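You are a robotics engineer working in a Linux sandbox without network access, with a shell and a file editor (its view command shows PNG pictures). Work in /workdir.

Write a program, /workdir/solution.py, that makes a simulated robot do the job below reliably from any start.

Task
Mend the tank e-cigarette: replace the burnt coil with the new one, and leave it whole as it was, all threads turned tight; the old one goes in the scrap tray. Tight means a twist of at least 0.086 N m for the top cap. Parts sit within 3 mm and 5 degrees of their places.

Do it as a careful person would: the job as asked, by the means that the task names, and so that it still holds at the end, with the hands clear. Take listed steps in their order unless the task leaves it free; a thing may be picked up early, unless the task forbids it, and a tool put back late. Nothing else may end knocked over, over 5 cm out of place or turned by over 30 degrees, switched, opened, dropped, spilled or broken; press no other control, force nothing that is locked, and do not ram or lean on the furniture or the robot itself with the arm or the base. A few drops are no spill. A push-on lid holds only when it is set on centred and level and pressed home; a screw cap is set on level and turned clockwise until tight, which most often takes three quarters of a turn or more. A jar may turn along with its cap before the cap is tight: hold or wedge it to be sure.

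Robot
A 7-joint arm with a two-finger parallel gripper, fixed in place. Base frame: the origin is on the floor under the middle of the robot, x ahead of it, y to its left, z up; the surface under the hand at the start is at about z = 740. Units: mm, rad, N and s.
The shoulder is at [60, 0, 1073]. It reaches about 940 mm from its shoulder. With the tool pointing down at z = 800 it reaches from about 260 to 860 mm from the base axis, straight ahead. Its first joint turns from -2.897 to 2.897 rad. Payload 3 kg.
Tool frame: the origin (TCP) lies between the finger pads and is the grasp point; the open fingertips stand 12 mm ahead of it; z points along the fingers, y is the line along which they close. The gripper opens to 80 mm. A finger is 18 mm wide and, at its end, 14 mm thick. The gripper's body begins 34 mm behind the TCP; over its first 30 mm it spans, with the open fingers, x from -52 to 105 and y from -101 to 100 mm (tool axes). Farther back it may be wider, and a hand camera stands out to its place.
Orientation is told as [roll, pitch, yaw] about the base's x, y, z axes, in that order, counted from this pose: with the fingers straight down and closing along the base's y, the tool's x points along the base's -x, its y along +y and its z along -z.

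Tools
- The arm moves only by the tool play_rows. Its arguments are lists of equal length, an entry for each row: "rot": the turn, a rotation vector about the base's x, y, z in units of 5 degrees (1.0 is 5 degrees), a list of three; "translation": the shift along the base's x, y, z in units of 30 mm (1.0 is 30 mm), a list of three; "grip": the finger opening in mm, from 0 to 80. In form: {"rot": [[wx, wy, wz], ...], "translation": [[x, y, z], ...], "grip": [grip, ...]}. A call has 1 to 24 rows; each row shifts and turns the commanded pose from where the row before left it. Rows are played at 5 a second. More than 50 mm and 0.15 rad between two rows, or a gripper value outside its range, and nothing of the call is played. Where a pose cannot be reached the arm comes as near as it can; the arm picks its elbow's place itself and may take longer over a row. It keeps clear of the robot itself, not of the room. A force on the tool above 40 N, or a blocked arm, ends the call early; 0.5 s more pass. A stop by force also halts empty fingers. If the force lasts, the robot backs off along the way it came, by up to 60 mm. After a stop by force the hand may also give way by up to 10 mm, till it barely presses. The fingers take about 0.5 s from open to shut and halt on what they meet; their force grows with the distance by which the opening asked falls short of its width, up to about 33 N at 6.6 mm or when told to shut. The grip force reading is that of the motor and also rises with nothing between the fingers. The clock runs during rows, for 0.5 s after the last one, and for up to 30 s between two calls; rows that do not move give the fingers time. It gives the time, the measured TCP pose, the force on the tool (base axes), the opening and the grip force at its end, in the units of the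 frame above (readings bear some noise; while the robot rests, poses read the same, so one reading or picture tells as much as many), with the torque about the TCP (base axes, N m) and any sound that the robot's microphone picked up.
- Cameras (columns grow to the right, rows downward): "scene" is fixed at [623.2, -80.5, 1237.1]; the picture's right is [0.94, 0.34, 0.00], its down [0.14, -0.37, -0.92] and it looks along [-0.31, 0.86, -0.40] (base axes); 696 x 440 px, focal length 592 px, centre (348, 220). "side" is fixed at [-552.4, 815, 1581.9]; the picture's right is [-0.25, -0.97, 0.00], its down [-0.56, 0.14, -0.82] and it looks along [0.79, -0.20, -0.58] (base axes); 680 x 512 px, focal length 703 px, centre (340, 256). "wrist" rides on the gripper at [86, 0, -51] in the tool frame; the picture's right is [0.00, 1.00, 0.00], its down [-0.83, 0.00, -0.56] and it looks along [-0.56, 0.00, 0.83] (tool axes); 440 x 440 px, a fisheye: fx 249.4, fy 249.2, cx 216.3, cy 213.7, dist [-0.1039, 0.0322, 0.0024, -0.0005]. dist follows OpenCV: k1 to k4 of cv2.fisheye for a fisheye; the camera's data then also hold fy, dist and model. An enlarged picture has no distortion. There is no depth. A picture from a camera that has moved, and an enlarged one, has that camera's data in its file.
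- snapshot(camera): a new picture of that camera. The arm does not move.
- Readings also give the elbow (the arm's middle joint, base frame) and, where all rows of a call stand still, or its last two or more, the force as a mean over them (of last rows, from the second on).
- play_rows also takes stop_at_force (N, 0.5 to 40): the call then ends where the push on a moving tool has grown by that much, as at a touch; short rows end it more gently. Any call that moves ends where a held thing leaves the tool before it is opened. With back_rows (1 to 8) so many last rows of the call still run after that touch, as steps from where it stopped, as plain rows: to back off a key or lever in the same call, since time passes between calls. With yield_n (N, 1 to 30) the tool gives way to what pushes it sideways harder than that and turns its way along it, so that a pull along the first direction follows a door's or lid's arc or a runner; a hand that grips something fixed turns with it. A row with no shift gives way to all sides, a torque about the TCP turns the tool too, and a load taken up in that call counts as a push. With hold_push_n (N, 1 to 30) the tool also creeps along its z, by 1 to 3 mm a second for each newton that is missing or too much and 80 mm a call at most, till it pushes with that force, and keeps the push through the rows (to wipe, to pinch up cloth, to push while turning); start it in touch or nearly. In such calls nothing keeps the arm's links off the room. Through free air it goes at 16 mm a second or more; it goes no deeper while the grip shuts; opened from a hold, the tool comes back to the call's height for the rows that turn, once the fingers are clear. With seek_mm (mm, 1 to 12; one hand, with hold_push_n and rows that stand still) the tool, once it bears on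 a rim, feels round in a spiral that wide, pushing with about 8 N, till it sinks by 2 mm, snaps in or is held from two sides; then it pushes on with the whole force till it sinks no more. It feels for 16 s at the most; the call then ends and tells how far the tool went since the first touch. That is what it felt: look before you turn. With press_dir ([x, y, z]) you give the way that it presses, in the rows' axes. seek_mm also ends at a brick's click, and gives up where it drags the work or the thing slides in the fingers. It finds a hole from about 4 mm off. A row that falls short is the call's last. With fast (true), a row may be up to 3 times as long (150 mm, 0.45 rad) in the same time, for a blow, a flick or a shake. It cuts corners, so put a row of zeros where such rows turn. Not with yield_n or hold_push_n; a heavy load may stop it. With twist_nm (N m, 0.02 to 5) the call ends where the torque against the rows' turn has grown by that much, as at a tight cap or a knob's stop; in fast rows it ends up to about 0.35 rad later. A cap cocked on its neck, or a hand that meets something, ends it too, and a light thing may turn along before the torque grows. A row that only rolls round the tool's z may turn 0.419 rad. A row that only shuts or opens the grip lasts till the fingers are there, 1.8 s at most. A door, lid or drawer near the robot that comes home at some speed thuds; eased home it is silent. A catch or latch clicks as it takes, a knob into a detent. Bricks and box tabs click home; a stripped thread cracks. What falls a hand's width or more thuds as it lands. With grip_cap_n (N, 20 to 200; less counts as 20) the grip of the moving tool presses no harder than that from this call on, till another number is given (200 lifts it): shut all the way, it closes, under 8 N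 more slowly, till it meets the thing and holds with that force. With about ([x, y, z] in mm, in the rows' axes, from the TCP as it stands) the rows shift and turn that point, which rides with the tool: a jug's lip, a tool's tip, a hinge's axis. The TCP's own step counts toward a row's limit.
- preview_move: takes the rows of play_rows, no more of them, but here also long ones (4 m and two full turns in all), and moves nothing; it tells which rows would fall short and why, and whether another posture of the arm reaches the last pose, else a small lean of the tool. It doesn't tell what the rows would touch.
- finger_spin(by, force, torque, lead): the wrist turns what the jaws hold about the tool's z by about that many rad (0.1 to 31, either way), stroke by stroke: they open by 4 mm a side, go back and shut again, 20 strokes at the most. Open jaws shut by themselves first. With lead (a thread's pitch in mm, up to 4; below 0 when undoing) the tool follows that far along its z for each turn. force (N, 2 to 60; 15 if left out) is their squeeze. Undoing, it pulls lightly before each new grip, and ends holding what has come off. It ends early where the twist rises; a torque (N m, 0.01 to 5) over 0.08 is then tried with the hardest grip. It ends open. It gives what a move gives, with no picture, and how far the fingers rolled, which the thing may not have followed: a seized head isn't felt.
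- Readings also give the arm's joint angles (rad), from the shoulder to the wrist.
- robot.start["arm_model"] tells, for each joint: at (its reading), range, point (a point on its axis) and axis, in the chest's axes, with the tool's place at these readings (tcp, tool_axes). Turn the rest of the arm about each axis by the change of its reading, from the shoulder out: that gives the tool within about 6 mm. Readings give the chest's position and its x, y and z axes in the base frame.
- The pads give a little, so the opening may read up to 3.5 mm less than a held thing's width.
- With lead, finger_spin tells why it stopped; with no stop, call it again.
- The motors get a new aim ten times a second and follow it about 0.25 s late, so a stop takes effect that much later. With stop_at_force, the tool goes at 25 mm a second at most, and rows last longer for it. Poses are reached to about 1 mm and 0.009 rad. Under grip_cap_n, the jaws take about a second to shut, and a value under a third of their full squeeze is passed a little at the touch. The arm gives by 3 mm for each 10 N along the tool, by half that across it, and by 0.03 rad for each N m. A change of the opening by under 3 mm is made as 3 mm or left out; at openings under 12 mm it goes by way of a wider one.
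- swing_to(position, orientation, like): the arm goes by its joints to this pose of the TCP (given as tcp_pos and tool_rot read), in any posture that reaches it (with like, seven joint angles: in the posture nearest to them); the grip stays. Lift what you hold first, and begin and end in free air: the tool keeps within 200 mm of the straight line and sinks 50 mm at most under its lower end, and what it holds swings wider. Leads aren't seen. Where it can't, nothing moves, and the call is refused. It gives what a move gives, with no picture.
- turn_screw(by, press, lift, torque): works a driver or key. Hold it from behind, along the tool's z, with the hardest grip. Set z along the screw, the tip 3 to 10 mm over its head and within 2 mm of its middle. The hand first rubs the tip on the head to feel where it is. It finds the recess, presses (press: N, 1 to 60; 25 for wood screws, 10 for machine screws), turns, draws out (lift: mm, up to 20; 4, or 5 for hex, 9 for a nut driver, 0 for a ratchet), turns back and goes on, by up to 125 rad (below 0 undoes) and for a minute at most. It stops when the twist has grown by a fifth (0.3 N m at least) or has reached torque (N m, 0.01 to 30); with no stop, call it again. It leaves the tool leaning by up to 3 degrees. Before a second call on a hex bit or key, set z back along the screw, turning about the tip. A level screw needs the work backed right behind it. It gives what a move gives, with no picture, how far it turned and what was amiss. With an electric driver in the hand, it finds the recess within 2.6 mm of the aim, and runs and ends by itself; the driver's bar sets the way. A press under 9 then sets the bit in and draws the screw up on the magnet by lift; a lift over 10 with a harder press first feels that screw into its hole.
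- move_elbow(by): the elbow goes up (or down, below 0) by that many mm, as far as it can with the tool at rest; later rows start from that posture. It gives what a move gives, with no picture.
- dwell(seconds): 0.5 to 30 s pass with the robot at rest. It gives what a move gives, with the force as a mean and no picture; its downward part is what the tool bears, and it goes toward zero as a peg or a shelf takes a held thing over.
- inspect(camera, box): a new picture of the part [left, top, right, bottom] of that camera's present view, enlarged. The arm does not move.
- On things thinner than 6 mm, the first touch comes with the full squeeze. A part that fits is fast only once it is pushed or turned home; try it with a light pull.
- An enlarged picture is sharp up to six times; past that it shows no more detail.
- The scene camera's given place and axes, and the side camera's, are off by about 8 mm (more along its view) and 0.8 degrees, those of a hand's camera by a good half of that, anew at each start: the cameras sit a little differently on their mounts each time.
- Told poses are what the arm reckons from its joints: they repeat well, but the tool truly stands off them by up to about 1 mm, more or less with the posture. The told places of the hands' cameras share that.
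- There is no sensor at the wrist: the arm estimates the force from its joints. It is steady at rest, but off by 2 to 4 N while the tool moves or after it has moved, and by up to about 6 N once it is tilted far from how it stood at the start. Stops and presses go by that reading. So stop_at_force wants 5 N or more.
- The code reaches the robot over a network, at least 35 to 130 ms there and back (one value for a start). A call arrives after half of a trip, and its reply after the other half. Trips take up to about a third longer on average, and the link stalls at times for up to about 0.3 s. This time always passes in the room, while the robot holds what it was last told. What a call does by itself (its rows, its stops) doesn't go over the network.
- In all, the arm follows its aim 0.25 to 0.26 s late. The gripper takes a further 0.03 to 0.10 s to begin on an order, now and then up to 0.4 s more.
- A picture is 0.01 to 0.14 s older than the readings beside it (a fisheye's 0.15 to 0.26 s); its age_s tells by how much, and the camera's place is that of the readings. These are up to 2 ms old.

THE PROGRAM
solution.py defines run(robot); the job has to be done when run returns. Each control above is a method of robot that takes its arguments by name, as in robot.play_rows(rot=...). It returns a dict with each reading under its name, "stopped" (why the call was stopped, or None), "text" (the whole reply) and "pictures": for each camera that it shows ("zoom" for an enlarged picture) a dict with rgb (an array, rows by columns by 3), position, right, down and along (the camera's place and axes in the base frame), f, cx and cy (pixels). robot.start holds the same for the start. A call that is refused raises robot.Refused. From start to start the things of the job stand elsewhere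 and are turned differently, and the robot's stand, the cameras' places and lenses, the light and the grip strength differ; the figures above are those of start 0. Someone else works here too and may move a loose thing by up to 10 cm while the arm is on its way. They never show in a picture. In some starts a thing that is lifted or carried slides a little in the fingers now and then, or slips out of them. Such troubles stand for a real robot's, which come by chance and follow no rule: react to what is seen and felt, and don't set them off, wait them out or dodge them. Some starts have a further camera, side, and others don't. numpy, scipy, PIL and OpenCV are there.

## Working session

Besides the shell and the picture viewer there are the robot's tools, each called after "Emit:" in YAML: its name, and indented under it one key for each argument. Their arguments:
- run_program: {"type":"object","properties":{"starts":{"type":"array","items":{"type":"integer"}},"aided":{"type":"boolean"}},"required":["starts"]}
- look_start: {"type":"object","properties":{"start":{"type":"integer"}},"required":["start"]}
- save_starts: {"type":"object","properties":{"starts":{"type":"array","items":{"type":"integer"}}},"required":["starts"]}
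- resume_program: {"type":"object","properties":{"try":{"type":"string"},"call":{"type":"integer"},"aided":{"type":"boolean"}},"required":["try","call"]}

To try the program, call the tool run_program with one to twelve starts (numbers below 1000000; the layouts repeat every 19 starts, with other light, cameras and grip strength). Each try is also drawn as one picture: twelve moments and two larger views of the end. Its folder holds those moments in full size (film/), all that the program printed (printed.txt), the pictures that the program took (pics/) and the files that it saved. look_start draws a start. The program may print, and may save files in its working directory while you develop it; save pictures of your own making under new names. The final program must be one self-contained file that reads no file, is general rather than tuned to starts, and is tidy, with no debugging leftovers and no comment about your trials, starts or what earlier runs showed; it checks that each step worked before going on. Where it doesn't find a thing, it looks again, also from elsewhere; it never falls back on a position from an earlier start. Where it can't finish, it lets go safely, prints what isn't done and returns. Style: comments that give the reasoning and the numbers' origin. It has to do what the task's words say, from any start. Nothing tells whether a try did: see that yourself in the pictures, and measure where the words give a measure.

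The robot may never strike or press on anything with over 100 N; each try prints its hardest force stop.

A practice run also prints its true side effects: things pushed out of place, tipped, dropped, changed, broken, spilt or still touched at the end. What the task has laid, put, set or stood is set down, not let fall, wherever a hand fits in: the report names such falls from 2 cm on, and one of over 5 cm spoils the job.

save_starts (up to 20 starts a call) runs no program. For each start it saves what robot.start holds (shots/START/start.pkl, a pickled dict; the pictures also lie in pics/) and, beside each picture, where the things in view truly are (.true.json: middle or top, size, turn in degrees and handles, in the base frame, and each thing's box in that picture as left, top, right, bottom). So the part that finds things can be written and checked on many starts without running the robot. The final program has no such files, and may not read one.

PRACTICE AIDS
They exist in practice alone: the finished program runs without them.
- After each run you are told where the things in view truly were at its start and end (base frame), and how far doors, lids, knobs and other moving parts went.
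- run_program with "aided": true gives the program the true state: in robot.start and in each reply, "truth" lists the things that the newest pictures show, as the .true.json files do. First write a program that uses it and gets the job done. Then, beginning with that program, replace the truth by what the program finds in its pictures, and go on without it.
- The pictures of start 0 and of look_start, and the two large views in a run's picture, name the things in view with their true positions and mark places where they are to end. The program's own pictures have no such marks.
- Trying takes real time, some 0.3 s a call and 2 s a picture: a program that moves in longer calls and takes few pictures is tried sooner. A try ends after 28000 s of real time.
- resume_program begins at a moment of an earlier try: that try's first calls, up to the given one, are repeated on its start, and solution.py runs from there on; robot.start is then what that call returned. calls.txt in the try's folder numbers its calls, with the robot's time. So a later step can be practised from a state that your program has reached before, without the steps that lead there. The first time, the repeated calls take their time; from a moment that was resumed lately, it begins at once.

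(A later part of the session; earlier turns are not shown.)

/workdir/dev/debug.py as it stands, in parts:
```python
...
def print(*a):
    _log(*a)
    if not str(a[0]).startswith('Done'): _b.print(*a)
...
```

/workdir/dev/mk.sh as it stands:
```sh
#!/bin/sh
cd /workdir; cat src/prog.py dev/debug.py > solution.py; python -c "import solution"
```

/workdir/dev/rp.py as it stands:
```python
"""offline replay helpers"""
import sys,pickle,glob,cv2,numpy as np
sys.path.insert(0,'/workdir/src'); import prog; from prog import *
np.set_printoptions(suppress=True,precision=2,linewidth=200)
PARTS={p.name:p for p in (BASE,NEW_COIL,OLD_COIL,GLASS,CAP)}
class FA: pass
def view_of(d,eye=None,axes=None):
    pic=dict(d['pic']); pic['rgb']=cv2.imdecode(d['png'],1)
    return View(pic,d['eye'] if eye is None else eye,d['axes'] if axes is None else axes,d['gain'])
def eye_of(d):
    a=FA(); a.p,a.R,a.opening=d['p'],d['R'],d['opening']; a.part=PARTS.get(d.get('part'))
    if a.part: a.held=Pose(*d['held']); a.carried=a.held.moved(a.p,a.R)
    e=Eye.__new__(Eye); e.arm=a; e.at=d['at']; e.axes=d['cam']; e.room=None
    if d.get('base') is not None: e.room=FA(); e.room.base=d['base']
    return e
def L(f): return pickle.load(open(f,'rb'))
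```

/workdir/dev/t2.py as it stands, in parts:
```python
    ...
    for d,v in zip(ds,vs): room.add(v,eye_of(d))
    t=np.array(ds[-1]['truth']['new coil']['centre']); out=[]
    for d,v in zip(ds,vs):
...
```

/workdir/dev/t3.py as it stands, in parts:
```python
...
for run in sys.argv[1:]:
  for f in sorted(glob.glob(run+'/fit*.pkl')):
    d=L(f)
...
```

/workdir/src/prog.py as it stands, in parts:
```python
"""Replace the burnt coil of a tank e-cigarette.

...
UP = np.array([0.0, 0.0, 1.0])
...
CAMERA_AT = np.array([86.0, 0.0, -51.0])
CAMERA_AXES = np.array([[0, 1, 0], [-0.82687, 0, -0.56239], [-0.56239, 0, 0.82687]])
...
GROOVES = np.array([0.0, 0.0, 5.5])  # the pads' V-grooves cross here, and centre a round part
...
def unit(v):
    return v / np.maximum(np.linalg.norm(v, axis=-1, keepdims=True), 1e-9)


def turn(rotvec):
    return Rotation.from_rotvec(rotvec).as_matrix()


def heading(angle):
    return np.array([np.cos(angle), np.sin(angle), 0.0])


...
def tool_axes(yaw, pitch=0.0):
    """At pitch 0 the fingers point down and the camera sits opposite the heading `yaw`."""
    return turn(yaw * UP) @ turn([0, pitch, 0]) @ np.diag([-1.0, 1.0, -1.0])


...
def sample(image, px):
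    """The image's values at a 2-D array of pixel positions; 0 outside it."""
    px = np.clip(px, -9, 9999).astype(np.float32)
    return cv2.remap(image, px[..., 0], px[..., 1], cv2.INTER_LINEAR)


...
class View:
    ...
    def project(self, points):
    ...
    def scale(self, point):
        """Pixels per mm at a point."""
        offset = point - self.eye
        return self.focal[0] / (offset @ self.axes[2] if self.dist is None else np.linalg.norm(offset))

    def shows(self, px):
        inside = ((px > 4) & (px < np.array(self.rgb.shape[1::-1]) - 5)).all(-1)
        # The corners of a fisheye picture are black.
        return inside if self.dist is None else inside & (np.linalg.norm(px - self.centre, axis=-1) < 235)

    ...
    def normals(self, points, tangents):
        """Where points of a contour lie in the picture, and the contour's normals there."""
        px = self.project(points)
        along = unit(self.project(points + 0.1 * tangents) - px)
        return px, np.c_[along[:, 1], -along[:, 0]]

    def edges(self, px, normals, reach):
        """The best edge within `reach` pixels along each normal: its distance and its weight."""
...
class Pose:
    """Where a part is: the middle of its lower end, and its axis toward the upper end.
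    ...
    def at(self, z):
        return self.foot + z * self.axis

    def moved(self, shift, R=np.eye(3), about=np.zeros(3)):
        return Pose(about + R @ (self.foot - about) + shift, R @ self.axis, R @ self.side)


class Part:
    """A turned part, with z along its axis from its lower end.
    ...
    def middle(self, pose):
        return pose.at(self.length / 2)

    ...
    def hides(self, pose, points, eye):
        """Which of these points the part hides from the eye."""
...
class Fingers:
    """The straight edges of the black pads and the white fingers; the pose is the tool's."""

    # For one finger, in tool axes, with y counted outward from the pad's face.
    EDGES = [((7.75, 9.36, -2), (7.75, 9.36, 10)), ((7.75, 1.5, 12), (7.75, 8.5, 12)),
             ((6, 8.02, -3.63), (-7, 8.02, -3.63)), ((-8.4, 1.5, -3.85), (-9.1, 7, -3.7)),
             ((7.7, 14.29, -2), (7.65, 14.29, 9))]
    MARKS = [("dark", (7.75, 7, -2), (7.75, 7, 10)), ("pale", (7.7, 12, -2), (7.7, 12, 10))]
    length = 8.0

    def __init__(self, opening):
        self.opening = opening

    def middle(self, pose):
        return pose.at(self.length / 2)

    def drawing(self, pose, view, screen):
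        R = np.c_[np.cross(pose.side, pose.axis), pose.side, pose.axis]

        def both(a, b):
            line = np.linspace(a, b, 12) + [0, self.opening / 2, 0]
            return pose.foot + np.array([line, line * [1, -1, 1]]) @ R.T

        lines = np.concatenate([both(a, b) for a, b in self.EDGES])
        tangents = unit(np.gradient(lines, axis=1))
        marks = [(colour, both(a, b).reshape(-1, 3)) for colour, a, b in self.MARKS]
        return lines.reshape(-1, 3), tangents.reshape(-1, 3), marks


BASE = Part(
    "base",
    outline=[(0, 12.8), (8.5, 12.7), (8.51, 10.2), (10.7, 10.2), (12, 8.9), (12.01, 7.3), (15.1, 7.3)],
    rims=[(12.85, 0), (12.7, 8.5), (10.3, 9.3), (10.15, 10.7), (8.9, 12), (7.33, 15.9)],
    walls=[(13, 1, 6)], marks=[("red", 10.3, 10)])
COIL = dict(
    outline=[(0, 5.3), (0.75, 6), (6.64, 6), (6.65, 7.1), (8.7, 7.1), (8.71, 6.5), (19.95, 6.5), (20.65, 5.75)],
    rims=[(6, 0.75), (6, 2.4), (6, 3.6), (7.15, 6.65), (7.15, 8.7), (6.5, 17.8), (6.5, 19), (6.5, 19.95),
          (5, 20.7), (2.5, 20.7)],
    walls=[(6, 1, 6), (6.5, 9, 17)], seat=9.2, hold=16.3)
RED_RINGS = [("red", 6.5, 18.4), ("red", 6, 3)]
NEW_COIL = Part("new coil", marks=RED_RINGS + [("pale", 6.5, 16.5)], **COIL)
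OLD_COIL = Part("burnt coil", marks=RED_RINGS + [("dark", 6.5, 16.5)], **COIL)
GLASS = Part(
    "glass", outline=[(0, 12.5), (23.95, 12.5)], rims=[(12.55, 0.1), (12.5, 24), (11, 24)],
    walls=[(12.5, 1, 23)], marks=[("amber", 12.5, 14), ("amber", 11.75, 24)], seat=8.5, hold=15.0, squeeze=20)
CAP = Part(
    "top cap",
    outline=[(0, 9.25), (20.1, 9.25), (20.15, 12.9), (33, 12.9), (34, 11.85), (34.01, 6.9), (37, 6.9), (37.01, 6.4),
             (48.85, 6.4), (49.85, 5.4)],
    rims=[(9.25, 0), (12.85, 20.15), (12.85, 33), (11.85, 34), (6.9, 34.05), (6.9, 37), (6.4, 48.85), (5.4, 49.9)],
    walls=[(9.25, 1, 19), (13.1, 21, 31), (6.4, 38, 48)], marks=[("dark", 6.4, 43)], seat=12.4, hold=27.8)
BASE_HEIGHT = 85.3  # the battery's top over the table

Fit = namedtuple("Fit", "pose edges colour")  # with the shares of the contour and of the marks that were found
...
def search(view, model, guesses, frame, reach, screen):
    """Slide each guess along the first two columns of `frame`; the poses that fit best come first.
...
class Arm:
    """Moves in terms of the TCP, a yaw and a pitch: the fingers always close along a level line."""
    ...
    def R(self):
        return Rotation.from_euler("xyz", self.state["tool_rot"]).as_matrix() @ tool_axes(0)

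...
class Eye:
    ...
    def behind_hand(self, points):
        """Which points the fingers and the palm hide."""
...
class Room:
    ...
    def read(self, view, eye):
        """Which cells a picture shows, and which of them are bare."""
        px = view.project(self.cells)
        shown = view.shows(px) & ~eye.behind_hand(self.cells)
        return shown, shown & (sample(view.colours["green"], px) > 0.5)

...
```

View /workdir/runs/025_start1/film.png

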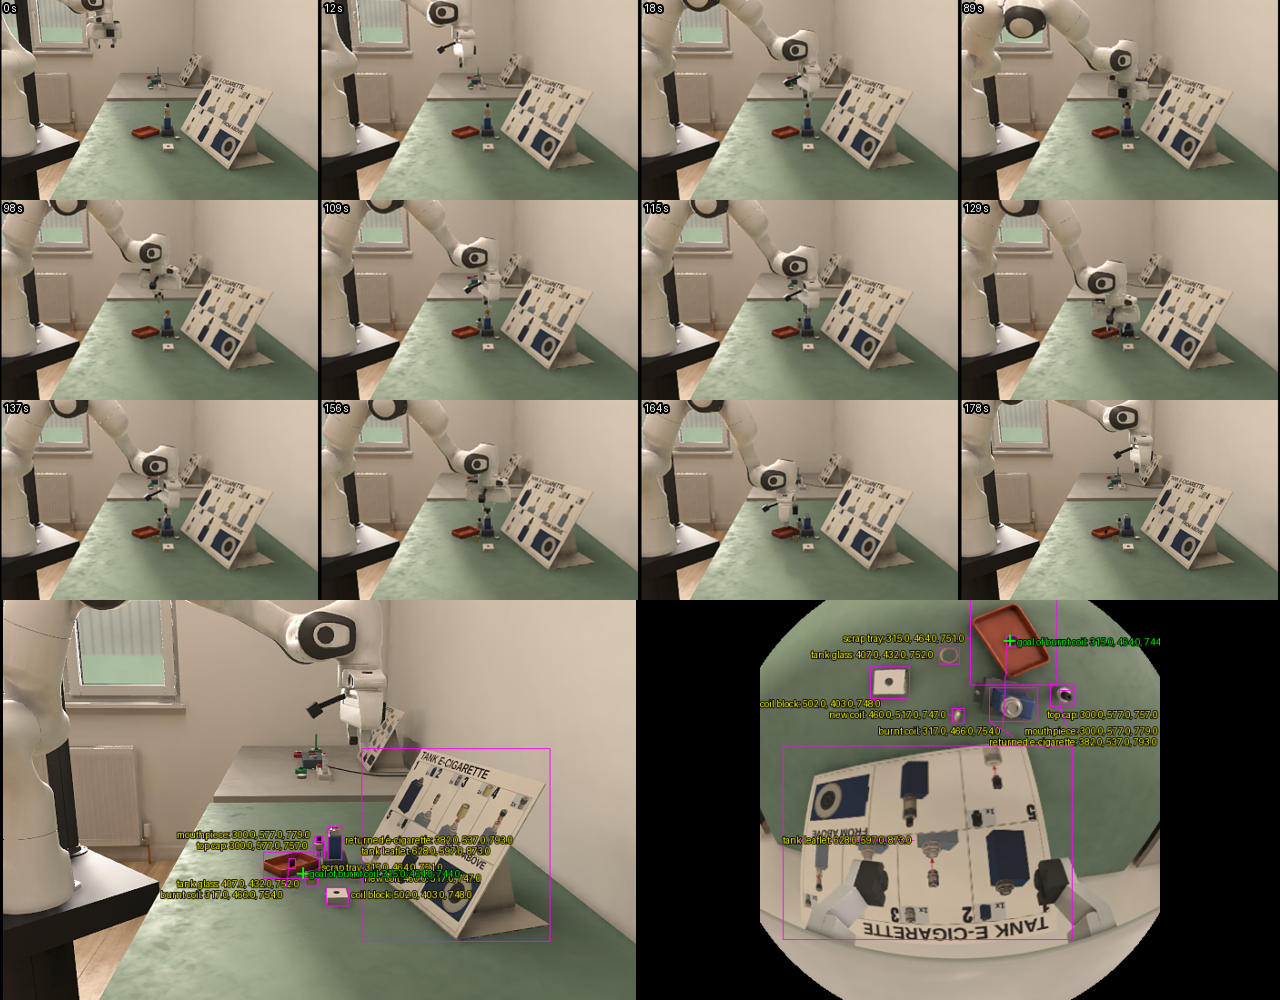

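```bash
cd /workdir; cat > dev/ba.py <<'E'
from rp import *
import scipy.sparse as sp, scipy.sparse.linalg as spl, collections
runs=sys.argv[1:]
SH={'base':BASE,'new coil':NEW_COIL,'burnt coil':OLD_COIL,'glass':GLASS,'top cap':CAP}
for p in SH.values(): p.rims=np.array(p.rims,float); p.walls=np.array(p.walls,float)
R0={k:(p.rims.copy(),p.walls.copy()) for k,p in SH.items()}
FE=np.array(Fingers.EDGES,float); FE0=FE.copy()
fits=[]; cam={}
for run in runs:
    grp=collections.Counter()
    for f in sorted(glob.glob(run+'/fit*.pkl')):
        d=L(f); d['run']=run; d['held_']=d['part']==d['name']
        if d['held_']: grp[d['name']]+=1
        d['grp']=(run,d['name'],grp[d['name']])
        if d['edges']<0.62 or d['colour']<0.3: continue
        d['v']=view_of(d); d['v'].slopes; d['v'].grain; 
        d['v'].slopes=tuple(s.astype(np.float32) for s in d['v'].slopes); d['v'].rgb=np.zeros((440,440,1),np.uint8)
        d['v'].grain=d['v'].grain; del d['png']
        d['pose']=Pose(*d['fit']); fits.append(d)
        if d['name']!='fingers': cam[run]=[d['at'].copy(),d['cam'].copy()]
fits=[d for d in fits if d['run'] in cam]
print(len(fits),'fits')
idx={}
def ix(*k): return idx.setdefault(k,len(idx))
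val=collections.defaultdict(float)
def points(part,pose,eye):
    to=eye-pose.foot; front=unit(to-pose.axis*(to@pose.axis)); side=np.cross(pose.axis,front); out=[]
    for i,(r,z) in enumerate(part.rims):
        a=np.linspace(-np.pi,np.pi,int(5*r)+12,endpoint=False); o=np.cos(a)[:,None]*front+np.sin(a)[:,None]*side
        out.append((('rim',i),pose.at(z)+r*o,np.cross(pose.axis,o),o))
    for i,(r,lo,hi) in enumerate(part.walls):
        z=np.arange(lo,hi,.8); g=np.arccos(r/max(to@front,r))
        for s in(-1,1):
            o=np.tile(np.cos(g)*front+s*np.sin(g)*side,(len(z),1))
            out.append((('wall',i),pose.foot+z[:,None]*pose.axis+r*o,np.tile(pose.axis,(len(z),1)),o))
    return out
for it,reach_mm in enumerate((.5,.45,.4,.35,.3,.3,.3)):
    I,J,V,B=[],[],[],[]
    def eq(terms,b,sig):
        for k,c in terms: I.append(len(B)); J.append(k); V.append(c/sig)
        B.append(b/sig)
    stat=collections.defaultdict(list); last={}
    for n,d in enumerate(fits):
        v=d['v']; R=d['R']; at,ax=cam[d['run']]; v.eye=d['p']+R@at; v.axes=ax@R.T
        e=eye_of(d); e.at=at; name=d['name']; pose=d['pose']; sc=v.scale(pose.foot); reach=max(2,sc*reach_mm)
        feats=[]
        if name=='fingers':
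            for i,(a,b) in enumerate(FE):
                for s in(1,-1):
                    ln=(np.linspace(a,b,12)+[0,d['opening']/2,0])*[1,s,1]; P=d['p']+ln@R.T
                    feats.append((P,unit(np.gradient(P,axis=0)),[(ix('fe',i,c),np.tile(R[:,c]*(s if c==1 else 1),(12,1))) for c in range(3)],('fe',i)))
        else:
            part=SH[name]; mid=part.middle(pose)
            for (kind,i),P,T,O in points(part,pose,v.eye):
                h=part.hides(pose,P,v.eye)|e.behind_hand(P)
                if not d['held_']:
                    if e.arm.part: h|=e.arm.part.hides(e.arm.carried,P,v.eye)
                    if e.room and part is not BASE: h|=BASE.hides(Pose(e.room.base),P,v.eye)
                P,T,O=P[~h],T[~h],O[~h]
                if len(P)<3: continue
                key=name
                mv=[(ix(key,kind,i,0),O)]+([(ix(key,kind,i,1),np.tile(pose.axis,(len(P),1)))] if kind=='rim' else [])
                mv+=[(ix('s',n,c),np.tile(np.eye(3)[c],(len(P),1))) for c in range(3)]+[(ix('w',n,c),np.cross(np.eye(3)[c],P-mid)) for c in range(3)]
                feats.append((P,T,mv,(name,kind,i)))
        for P,T,mv,key in feats:
            px,nm=v.normals(P,T); gap,w=v.edges(px,nm,reach); w=w*v.shows(px)
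            mv=mv+[(ix('ct',d['run'],c),-np.tile(R[:,c],(len(P),1))) for c in range(3)]+[(ix('cw',d['run'],c),-np.cross(R[:,c],P-v.eye)) for c in range(3)]
            Jm=np.array([((v.project(P+1e-3*m)-px)*nm).sum(1)/1e-3 for _,m in mv]).T
            stat[key].append(((w>.3)&(abs(gap)<max(1,.13*sc))).mean())
            w=w/(1+(gap/(.35*reach))**2)/(.5**2*max(1,len(P)/6))
            A=np.c_[Jm,gap]*np.sqrt(w)[:,None]; Rq=np.linalg.qr(A,mode='r')
            for row in Rq: eq(list(zip([k for k,_ in mv],row[:-1])),row[-1],1)
        if name=='fingers': continue
        S=[ix('s',n,c) for c in range(3)]; W=[ix('w',n,c) for c in range(3)]
        def pt(P,u): return list(zip(S,u))+list(zip(W,np.cross(P-mid,u)))
        eq(list(zip(W,pose.axis)),0,.01)
        for c in range(3): eq([(S[c],1)],0,5); eq([(W[c],1)],0,.1)
        if d['held_']:
            G=d['p']+R@GROOVES; P=pose.at((G-pose.foot)@pose.axis); h=R.T@pose.axis
            if abs(h[1])<.3:
                eq(pt(P,R[:,1]),(G-P)@R[:,1],.07)
                if abs(h[2])>.8: eq(pt(P,R[:,0]),(G-P)@R[:,0],.15); stat[name,'heldx'].append((P-G)@R[:,0])
                else: eq(pt(P,R[:,2]),(G-P)@R[:,2],1.0); stat[name,'heldz'].append((P-G)@R[:,2])
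            continue
        b=ix('b',d['run']); bv=val['b',d['run']]; level=abs(R[2,2])<.5
        if abs(pose.axis[2])>.9:
            for c in(0,1): eq(list(zip(W,np.cross(pose.axis,np.eye(3)[c]))),-pose.axis[c],.004)
        if pose.foot[2]<800:
            if abs(pose.axis[2])>.9: P=pose.foot; tz=740
            else: P=pose.at(7.7); tz=747.1
            eq(pt(P,UP)+[(b,-1)],tz+bv-P[2],.3); stat[name,'table'].append(P[2]-tz-bv)
        else:
            k=('Z',name); eq(pt(pose.foot,UP)+[(b,-1),(ix(*k),-1)],825.3+part.seat+val[k]+bv-pose.foot[2],.7 if level else .25)
            stat[name,'tankz',level].append(pose.foot[2]-825.3-part.seat-val[k]-bv)
            for c in(0,1):
                k=('xy',d['run'],c)
                if k not in val: val[k]=pose.foot[c]
                eq(pt(pose.foot,np.eye(3)[c])+[(ix(*k),-1)],val[k]-pose.foot[c],1.0 if level else .5)
            hd=unit((pose.foot-v.eye)*[1,1,0]); stat[name,'tank along',level].append((pose.foot[:2]-[val['xy',d['run'],0],val['xy',d['run'],1]])@hd[:2])
        if d['grp'] in last and name!='base':
            m,d2=last[d['grp']]; P,P2=mid,part.middle(d2['pose'])
            if np.linalg.norm(P-P2)<3:
                sig=.12+.4*np.linalg.norm(R-d2['R'])/2+.001*np.linalg.norm(d['p']-d2['p'])
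                for c in range(3): eq([(S[c],1),(ix('s',m,c),-1)],P2[c]-P[c],sig)
        last[d['grp']]=(n,d)
    for k,j in list(idx.items()):
        if k[0]=='fe': eq([(j,1)],FE0[k[1],0,k[2]]-FE[k[1],0,k[2]],1.0)
        elif k[0] in SH:
            cur,old=(SH[k[0]].rims,R0[k[0]][0]) if k[1]=='rim' else (SH[k[0]].walls,R0[k[0]][1])
            eq([(j,1)],old[k[2],k[3]]-cur[k[2],k[3]],.4)
            if k[0]=='new coil' and ('burnt coil',)+k[1:] in idx:
                o=OLD_COIL.rims if k[1]=='rim' else OLD_COIL.walls
                eq([(j,1),(idx[('burnt coil',)+k[1:]],-1)],o[k[2],k[3]]-cur[k[2],k[3]],.02)
        elif k[0]=='ct': eq([(j,1)],(CAMERA_AT-cam[k[1]][0])[k[2]],4.5)
        elif k[0]=='cw': eq([(j,1)],-Rotation.from_matrix(cam[k[1]][1].T@CAMERA_AXES).as_rotvec()[k[2]],.006)
        elif k[0]=='b': eq([(j,1)],-val[k],.4)
        elif k[0]=='Z': eq([(j,1)],-val[k],1.0)
    A=sp.csr_matrix((V,(I,J)),shape=(len(B),len(idx))); x=spl.spsolve((A.T@A+1e-6*sp.eye(len(idx))).tocsc(),A.T@np.array(B))
    g=lambda *k: np.array([x[idx[k+(c,)]] if k+(c,) in idx else 0 for c in range(3)])
    for n,d in enumerate(fits):
        if d['name']!='fingers': d['pose']=d['pose'].moved(g('s',n),turn(g('w',n)),SH[d['name']].middle(d['pose']))
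    for r in cam: cam[r][0]+=g('ct',r); cam[r][1]=cam[r][1]@turn(g('cw',r)).T
    for i in range(len(FE)): FE[i]+=g('fe',i)
    for k,j in idx.items():
        if k[0] in SH: (SH[k[0]].rims if k[1]=='rim' else SH[k[0]].walls)[k[2],k[3]]+=x[j]
        elif k[0] in('b','Z','xy'): val[k]+=x[j]
    print(it,'rms',np.sqrt(np.mean(np.square(B))).round(3),flush=True)
for r in cam: print(r,cam[r][0],np.degrees(Rotation.from_matrix(cam[r][1].T@CAMERA_AXES).as_rotvec()),round(val['b',r],2))
print('FE',FE.round(2).tolist())
for k,p in SH.items():
    print(k,'Z %.2f'%(825.3+p.seat+val['Z',k]),'rims',p.rims.round(2).tolist(),'walls',p.walls.round(2).tolist())
    print('    hit',[round(float(np.mean(stat[k,'rim',i] or [0])),2) for i in range(len(p.rims))],[round(float(np.mean(stat[k,'wall',i] or [0])),2) for i in range(len(p.walls))])
for k in stat:
    if k[1] not in('rim','wall') and k[0]!='fe': print(k,len(stat[k]),np.mean(stat[k]).round(2),np.std(stat[k]).round(2))
pickle.dump(cam,open('/tmp/cams.pkl','wb'))
E
time python dev/ba.py runs/023_start[234] runs/025_start{5,6,8,9,10,11}
```

```text
395 fits
0 rms 0.737
1 rms 0.572
2 rms 0.528
3 rms 0.488
4 rms 0.451
5 rms 0.448
6 rms 0.446
runs/023_start2 [ 93.61   3.23 -57.17] [ 0.53  0.15 -0.03] 0.09
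runs/023_start3 [ 84.01  -1.05 -52.22] [0.48 0.23 0.24] -0.52
runs/023_start4 [ 84.31  -0.4  -54.31] [ 0.39 -0.09  0.14] -0.03
runs/025_start5 [ 85.25   2.36 -50.43] [ 0.29 -0.52  0.29] -0.05
runs/025_start6 [ 86.11  -0.01 -50.27] [ 0.51 -0.06 -0.05] -0.1
runs/025_start8 [ 84.77  -1.99 -52.44] [ 0.14  0.13 -0.19] 0.27
runs/025_start9 [ 82.43   0.37 -51.67] [0.37 0.17 0.05] 0.28
runs/025_start10 [ 81.1   -3.77 -49.34] [-0.74 -0.2   0.32] 0.11
runs/025_start11 [ 84.52   3.02 -48.34] [ 0.04  0.05 -0.39] 0.02
FE [[[8.47, 9.53, -2.0], [8.47, 9.53, 10.0]], [[6.75, 1.5, 11.37], [6.75, 8.5, 11.37]], [[6.0, 8.26, -5.38], [-7.0, 8.26, -5.38]], [[-9.17, 1.43, -5.0], [-9.87, 6.93, -4.85]], [[7.92, 14.78, -2.0], [7.87, 14.78, 9.0]]]
base Z 825.28 rims [[13.0, -0.36], [12.92, 8.59], [10.53, 9.36], [10.33, 10.75], [9.06, 12.04], [7.48, 16.01]] walls [[13.21, 1.0, 6.0]]
    hit [0.72, 0.89, 0.75, 0.73, 0.79, 0.67] [0.84]
new coil Z 834.33 rims [[6.01, 0.73], [6.08, 2.38], [6.04, 3.63], [7.21, 6.72], [7.22, 8.8], [6.6, 17.91], [6.58, 19.18], [6.52, 20.08], [5.03, 20.91], [2.52, 20.89]] walls [[6.05, 1.0, 6.0], [6.57, 9.0, 17.0]]
    hit [0.75, 0.85, 0.87, 0.7, 0.75, 0.81, 0.75, 0.78, 0.91, 0.94] [0.69, 0.72]
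burnt coil Z 834.50 rims [[6.05, 0.68], [6.13, 2.35], [6.12, 3.63], [7.22, 6.61], [7.2, 8.79], [6.62, 17.99], [6.56, 19.26], [6.5, 20.14], [5.05, 20.87], [2.51, 20.9]] walls [[6.07, 1.0, 6.0], [6.58, 9.0, 17.0]]
    hit [0.91, 0.86, 0.85, 0.67, 0.83, 0.92, 0.84, 0.75, 0.88, 0.72] [0.86, 0.88]
glass Z 833.70 rims [[12.76, 0.78], [12.7, 24.92], [11.17, 24.93]] walls [[12.68, 1.0, 23.0]]
    hit [0.77, 0.91, 0.81] [0.89]
top cap Z 837.65 rims [[9.4, 0.01], [13.01, 20.42], [12.98, 33.37], [11.97, 34.41], [6.98, 34.43], [7.01, 37.43], [6.48, 49.43], [5.48, 50.46]] walls [[9.42, 1.0, 19.0], [13.27, 21.0, 31.0], [6.45, 38.0, 48.0]]
    hit [0.84, 0.7, 0.76, 0.85, 0.91, 0.82, 0.62, 0.77] [0.71, 0.66, 0.78]
('top cap', 'tankz', np.False_) 45 -0.0 0.11
('top cap', 'tank along', np.False_) 45 0.25 0.2
('top cap', 'heldx') 36 0.02 0.23
('glass', 'tankz', np.False_) 45 -0.0 0.16
('glass', 'tank along', np.False_) 45 -0.44 0.32
('glass', 'heldx') 36 -0.1 0.2
('burnt coil', 'tankz', np.False_) 27 0.0 0.18
('burnt coil', 'tank along', np.False_) 27 0.07 0.15
('base', 'tankz', np.False_) 18 -0.01 0.11
('base', 'tank along', np.False_) 18 0.06 0.32
('burnt coil', 'heldx') 18 0.17 0.21
('new coil', 'table') 54 -0.06 0.2
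('new coil', 'heldz') 24 -0.03 1.33
('base', 'tankz', np.True_) 9 0.18 0.21
('base', 'tank along', np.True_) 9 0.03 0.29
('new coil', 'tankz', np.False_) 9 -0.0 0.27
('new coil', 'tank along', np.False_) 9 0.48 0.22
('glass', 'table') 26 0.06 0.17
('top cap', 'table') 27 0.06 0.16
real	0m47.446s
user	0m43.395s
sys	0m2.958s
```

```bash
cd /workdir; cat > dev/scan.py <<'E'
import sys,re,numpy as np
for run in sys.argv[1:]:
    try: lines=open(run+'/log.txt').read().split('\n')
    except: lines=open(run+'/printed.txt').read().split('\n')
    last=None; notes=[]; mine={}; t=0
    for l in lines:
        m=re.match(r'\s*\d+ t=(\d+)',l)
        if m: t=int(m.group(1))
        if 'grip_cap_n' in l: last=None
        m=re.match(r'\s+held \[(.*?)\] \[(.*?)\] (\w+)',l)
        if m:
            h=np.array((m.group(1)+' '+m.group(2)).split(),float)
            if m.group(3)!='True': notes.append('t%d nofit'%t)
            elif last is not None and (np.linalg.norm(h[:3]-last[:3])>.7 or np.linalg.norm(h[3:]-last[3:])>.03): notes.append('t%d slid %s'%(t,(h-last).round(2)))
            last=h
        m=re.match(r'\s+fit(\d+) (\w+ ?\w*)\s+n=.*edges ([\d.]+) colour ([\d.]+)',l)
        if m and float(m.group(3))>.42 and float(m.group(4))>.25:
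            k=m.group(2).strip(); e,c=mine.get(k,(1,1)); mine[k]=(min(e,float(m.group(3))),min(c,float(m.group(4))))
        if 'heard' in l: notes.append('t%d %s'%(t,re.search(r'heard: (\w+)',l).group(1)))
        if 'out of reach' in l: notes.append('t%d reach'%t)
        if 'passed its limit' in l: notes.append('t%d FORCE'%t)
        if 'rolled' in l: notes.append('spin%s'%re.search(r'rolled: (\S+)',l).group(1)[:5])
        if l.startswith('While') or l.startswith('Stopped'): notes.append('t%d %s'%(t,l.split(': ')[1][:50]))
    print(run.split('/')[-1],'|',', '.join(notes)[:600],'|',' '.join('%s %.2f/%.2f'%(k[:3],*v) for k,v in mine.items()))
E
python dev/scan.py runs/023_start[234] runs/025_start{1,5,6,8,9,10,11}
```

```text
023_start2 | spin-16.4, t167 pop, t237 snap, spin15.79 | fin 0.93/0.99 top 0.78/0.95 new 0.60/0.59 gla 0.84/0.87 bur 0.79/0.95 bas 0.71/0.35
023_start3 | spin-16.2, t156 pop, t230 snap, spin15.60 | fin 0.97/0.98 top 0.74/0.89 new 0.64/0.68 gla 0.70/0.74 bur 0.79/0.99 bas 0.75/0.65
023_start4 | spin-16.5, t158 pop, t239 snap, spin15.98 | fin 0.97/0.99 top 0.76/0.92 new 0.63/0.67 gla 0.78/0.71 bur 0.81/1.00 bas 0.76/0.80
025_start1 | spin-16.4, t151 pop, t172 the hand has no room to take the new coil. Not don | fin 0.96/1.00 top 0.74/0.73 new 0.60/0.86 gla 0.81/0.97 bur 0.70/0.63 bas 0.82/0.95
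025_start5 | spin-16.5, t156 pop, t194 slid [ 0.16 -0.03  0.83  0.    0.   -0.03], t240 snap, t270 slid [-0.22 -0.07  1.28  0.01  0.    0.  ], spin15.72 | fin 0.94/1.00 top 0.78/0.38 new 0.64/0.70 gla 0.78/0.64 bur 0.77/0.99 bas 0.76/0.59
025_start6 | spin-16.2, t152 pop, t167 reach, t208 snap, t271 slid [ 0.2   0.11  1.29 -0.   -0.    0.  ], spin16.07 | fin 0.90/1.00 top 0.79/0.60 new 0.61/0.57 gla 0.84/0.57 bur 0.78/1.00 bas 0.77/0.70
025_start8 | spin-16.5, t166 pop, t217 snap, spin15.97 | fin 0.93/1.00 top 0.72/0.52 new 0.52/0.63 gla 0.83/0.55 bur 0.79/1.00 bas 0.77/0.68
025_start9 | t9 reach, t11 reach, spin-16.2, t145 pop, t165 slid [-0.25  0.    1.46 -0.    0.    0.  ], t226 snap, spin15.44 | fin 0.94/0.71 top 0.74/0.77 new 0.65/0.72 gla 0.74/0.80 bur 0.77/0.99 bas 0.73/0.89
025_start10 | spin-16.5, t147 pop, t182 FORCE, t183 FORCE, t184 FORCE, t186 FORCE, t186 the fingers missed the new coil., t208 FORCE, t223 snap, spin15.98 | fin 0.85/1.00 top 0.73/0.80 new 0.61/0.68 gla 0.56/0.61 bur 0.77/0.99 bas 0.74/0.91
025_start11 | spin-16.4, t152 pop, t235 snap, spin15.79 | fin 0.88/1.00 top 0.77/0.91 new 0.64/0.60 gla 0.79/0.69 bur 0.80/1.00 bas 0.75/0.71
```

```bash
cd /workdir; python - <<'E'
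s=open('src/prog.py').read()
old=s[s.index("    EDGES = [(("):s.index("    length = 8.0")]
new='''    EDGES = [((8.47, 9.53, -2), (8.47, 9.53, 10)), ((6.75, 1.5, 11.37), (6.75, 8.5, 11.37)),
             ((6, 8.26, -5.38), (-7, 8.26, -5.38)), ((-9.17, 1.43, -5), (-9.87, 6.93, -4.85)),
             ((7.92, 14.78, -2), (7.87, 14.78, 9))]
    MARKS = [("dark", (8.4, 7, -2), (8.4, 7, 10)), ("pale", (8.2, 12, -2), (8.2, 12, 10))]
'''
s=s.replace(old,new)
old=s[s.index("BASE = Part("):s.index("BASE_HEIGHT = 85.3")]
new='''BASE = Part(
    "base",
    outline=[(0, 13), (8.6, 12.9), (8.61, 10.35), (10.75, 10.35), (12.05, 9.05), (12.06, 7.45), (15.2, 7.45)],
    rims=[(13, -0.35), (12.92, 8.6), (10.53, 9.36), (10.33, 10.75), (9.06, 12.04), (7.48, 16)],
    walls=[(13.2, 1, 6)], marks=[("red", 10.45, 10.05)])
COIL = dict(
    outline=[(0, 5.3), (0.7, 6.05), (6.65, 6.05), (6.66, 7.2), (8.8, 7.2), (8.81, 6.58), (20.1, 6.58), (20.9, 5.8)],
    rims=[(6.03, 0.7), (6.1, 2.37), (6.08, 3.63), (7.21, 6.67), (7.21, 8.8), (6.6, 17.95), (6.57, 19.2), (6.51, 20.1),
          (5.04, 20.9), (2.52, 20.9)],
    walls=[(6.06, 1, 6), (6.58, 9, 17)], seat=9.1, hold=16.3)
RED_RINGS = [("red", 6.6, 18.6), ("red", 6.1, 3)]
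NEW_COIL = Part("new coil", marks=RED_RINGS + [("pale", 6.58, 16.5)], **COIL)
OLD_COIL = Part("burnt coil", marks=RED_RINGS + [("dark", 6.58, 16.5)], **COIL)
GLASS = Part(
    "glass", outline=[(0, 12.7), (24.9, 12.7)], rims=[(12.76, 0.78), (12.7, 24.92), (11.17, 24.93)],
    walls=[(12.68, 1, 23)], marks=[("amber", 12.7, 14), ("amber", 11.9, 24.93)], seat=8.4, hold=15.0, squeeze=20)
CAP = Part(
    "top cap",
    outline=[(0, 9.4), (20.4, 9.4), (20.45, 13), (33.4, 13), (34.4, 12), (34.41, 7), (37.4, 7), (37.41, 6.5),
             (49.4, 6.5), (50.4, 5.5)],
    rims=[(9.4, 0), (13, 20.42), (12.98, 33.37), (11.97, 34.41), (6.98, 34.43), (7, 37.43), (6.48, 49.43),
          (5.48, 50.46)],
    walls=[(9.42, 1, 19), (13.27, 21, 31), (6.45, 38, 48)], marks=[("dark", 6.5, 43)], seat=12.35, hold=28.0)
'''
s=s.replace(old,new)
open('src/prog.py','w').write(s)
E
cat src/prog.py > solution.py; cat >> solution.py <<'E'

def run(robot):
    arm=Arm(robot)
    for p,yaw,pitch in (([393,627,753],2.3,0),([393,627,753],1.1,-.6),([393,627,753],1.1,.6),([617,511,753],.74,0),([617,511,753],.74,-.35),([640,560,753],.74,0),([700,560,753],.74,0),([393,627,753],1.1+4.2,0),([393,627,753],1.1-2.8,0),([200,150,753],.8,0)):
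        path=[(arm.p,arm.R)]+[(arm.p+t*(np.array(p)-arm.p),tool_axes(arm.yaw+t*(yaw-arm.yaw),t*pitch)) for t in np.linspace(0,1,5)[1:]]
        shifts = [q - p for (p, _), (q, _) in zip(path, path[1:])]
        turns = [Rotation.from_matrix(Q @ R.T).as_rotvec() for (_, R), (_, Q) in zip(path, path[1:])]
        r=robot.preview_move(translation=(np.array(shifts) / 30).tolist(), grip=[40] * len(shifts),rot=(np.array(turns) / np.radians(5)).tolist())
        print(p,yaw,pitch,{k:v for k,v in r.items() if k in('text','stopped')})
    print(list(r))
E
```

```text
(no output)
```

Emit:
run_program:
  starts: [7]
  aided: true

```text
start 7: the program ran to its end; ended at 1 s after 10 calls; force stops 0; side effects: none; picture: runs/026_start7/film.png
truly, at the start (base frame, mm): tank glass middle [354.0, 566.0, 846.0], turned -45.0 degrees; new coil middle [393.0, 628.0, 747.0], turned 132.0 degrees; top cap middle [354.0, 566.0, 855.0], turned -45.0 degrees; mouthpiece middle [354.0, 566.0, 877.0], turned -45.0 degrees; scrap tray top [198.0, 721.0, 744.0], turned -45.0 degrees
truly, at the end (base frame, mm): tank glass middle [354.0, 566.0, 846.0], turned -45.0 degrees; new coil middle [393.0, 628.0, 747.0], turned 132.0 degrees; top cap middle [354.0, 566.0, 855.0], turned -45.0 degrees; mouthpiece middle [354.0, 566.0, 877.0], turned -45.0 degrees; scrap tray top [198.0, 721.0, 744.0], turned -45.0 degrees
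[393, 627, 753] 2.3 0 {'stopped': None, 'text': 'every row is in reach'}
[393, 627, 753] 1.1 -0.6 {'stopped': None, 'text': 'every row is in reach'}
[393, 627, 753] 1.1 0.6 {'stopped': None, 'text': 'would fall short: row 4 (row 4: the arm is stretched; short by 48.0 mm and 0.087 rad; no clear posture reaches the last pose from here; it does with the tool turned by [0.471, -0.244, 0.0] rad about the base axes)'}
[617, 511, 753] 0.74 0 {'stopped': None, 'text': 'every row is in reach'}
[617, 511, 753] 0.74 -0.35 {'stopped': None, 'text': 'every row is in reach'}
[640, 560, 753] 0.74 0 {'stopped': None, 'text': 'would fall short: row 4 (row 4: the arm is stretched; short by 10.0 mm and 0.0 rad; no clear posture reaches the last pose from here; it does with the tool turned by [0.349, -0.384, 0.0] rad about the base axes)'}
[700, 560, 753] 0.74 0 {'stopped': None, 'text': 'would fall short: row 4 (row 4: the arm is stretched; short by 65.0 mm and 0.052 rad; no clear posture reaches the last pose from here)'}
[393, 627, 753] 5.300000000000001 0 {'stopped': None, 'text': 'every row is in reach'}
[393, 627, 753] -1.6999999999999997 0 {'stopped': None, 'text': 'would fall short: row 2, 4 (row 2: joint 7 at its end (1 is at the shoulder); short by 145.0 mm and 0.384 rad; another posture of the arm reaches the last pose)'}
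[200, 150, 753] 0.8 0 {'stopped': None, 'text': "would fall short: row 3, 4 (row 3: the arm would meet the robot's body; short by 80.0 mm and 0.122 rad; no clear posture reaches the last pose from here; it does with the tool turned by [0.0, 0.262, 0.0] rad about the base axes)"}
['stopped', 'text', 'would fall short', 'truth', 'pictures']
```

```bash
cd /workdir; cat > dev/t4.py <<'E'
from rp import *
out=[]
for f in ['runs/025_start10/fit002.pkl','runs/025_start10/fit003.pkl']:
    pass
ds=L('/workdir/runs/024_start12/over.pkl'); b=np.array([424.26,565.69,0]); u=heading(np.radians(135)); w=heading(np.radians(45))
g=np.arange(-70,90,.5); U,W=np.meshgrid(g,np.arange(-60,60,.5))
for z in (742,770,825):
    row=[]
    for d in ds:
        v=view_of(d); P=b+U[...,None]*u+W[...,None]*w+z*UP
        im=np.clip(sample(v.rgb,v.project(P))*1.5,0,255).astype(np.uint8)[:,:,::-1].copy()
        im[::20,::20]=(0,255,255); im[120,:]=im[:,140]=(0,0,255); row.append(im)
    out.append(np.hstack(row))
cv2.imwrite('/tmp/m.png',np.vstack(out))
E
python dev/t4.py
```

```text
(no output)
```

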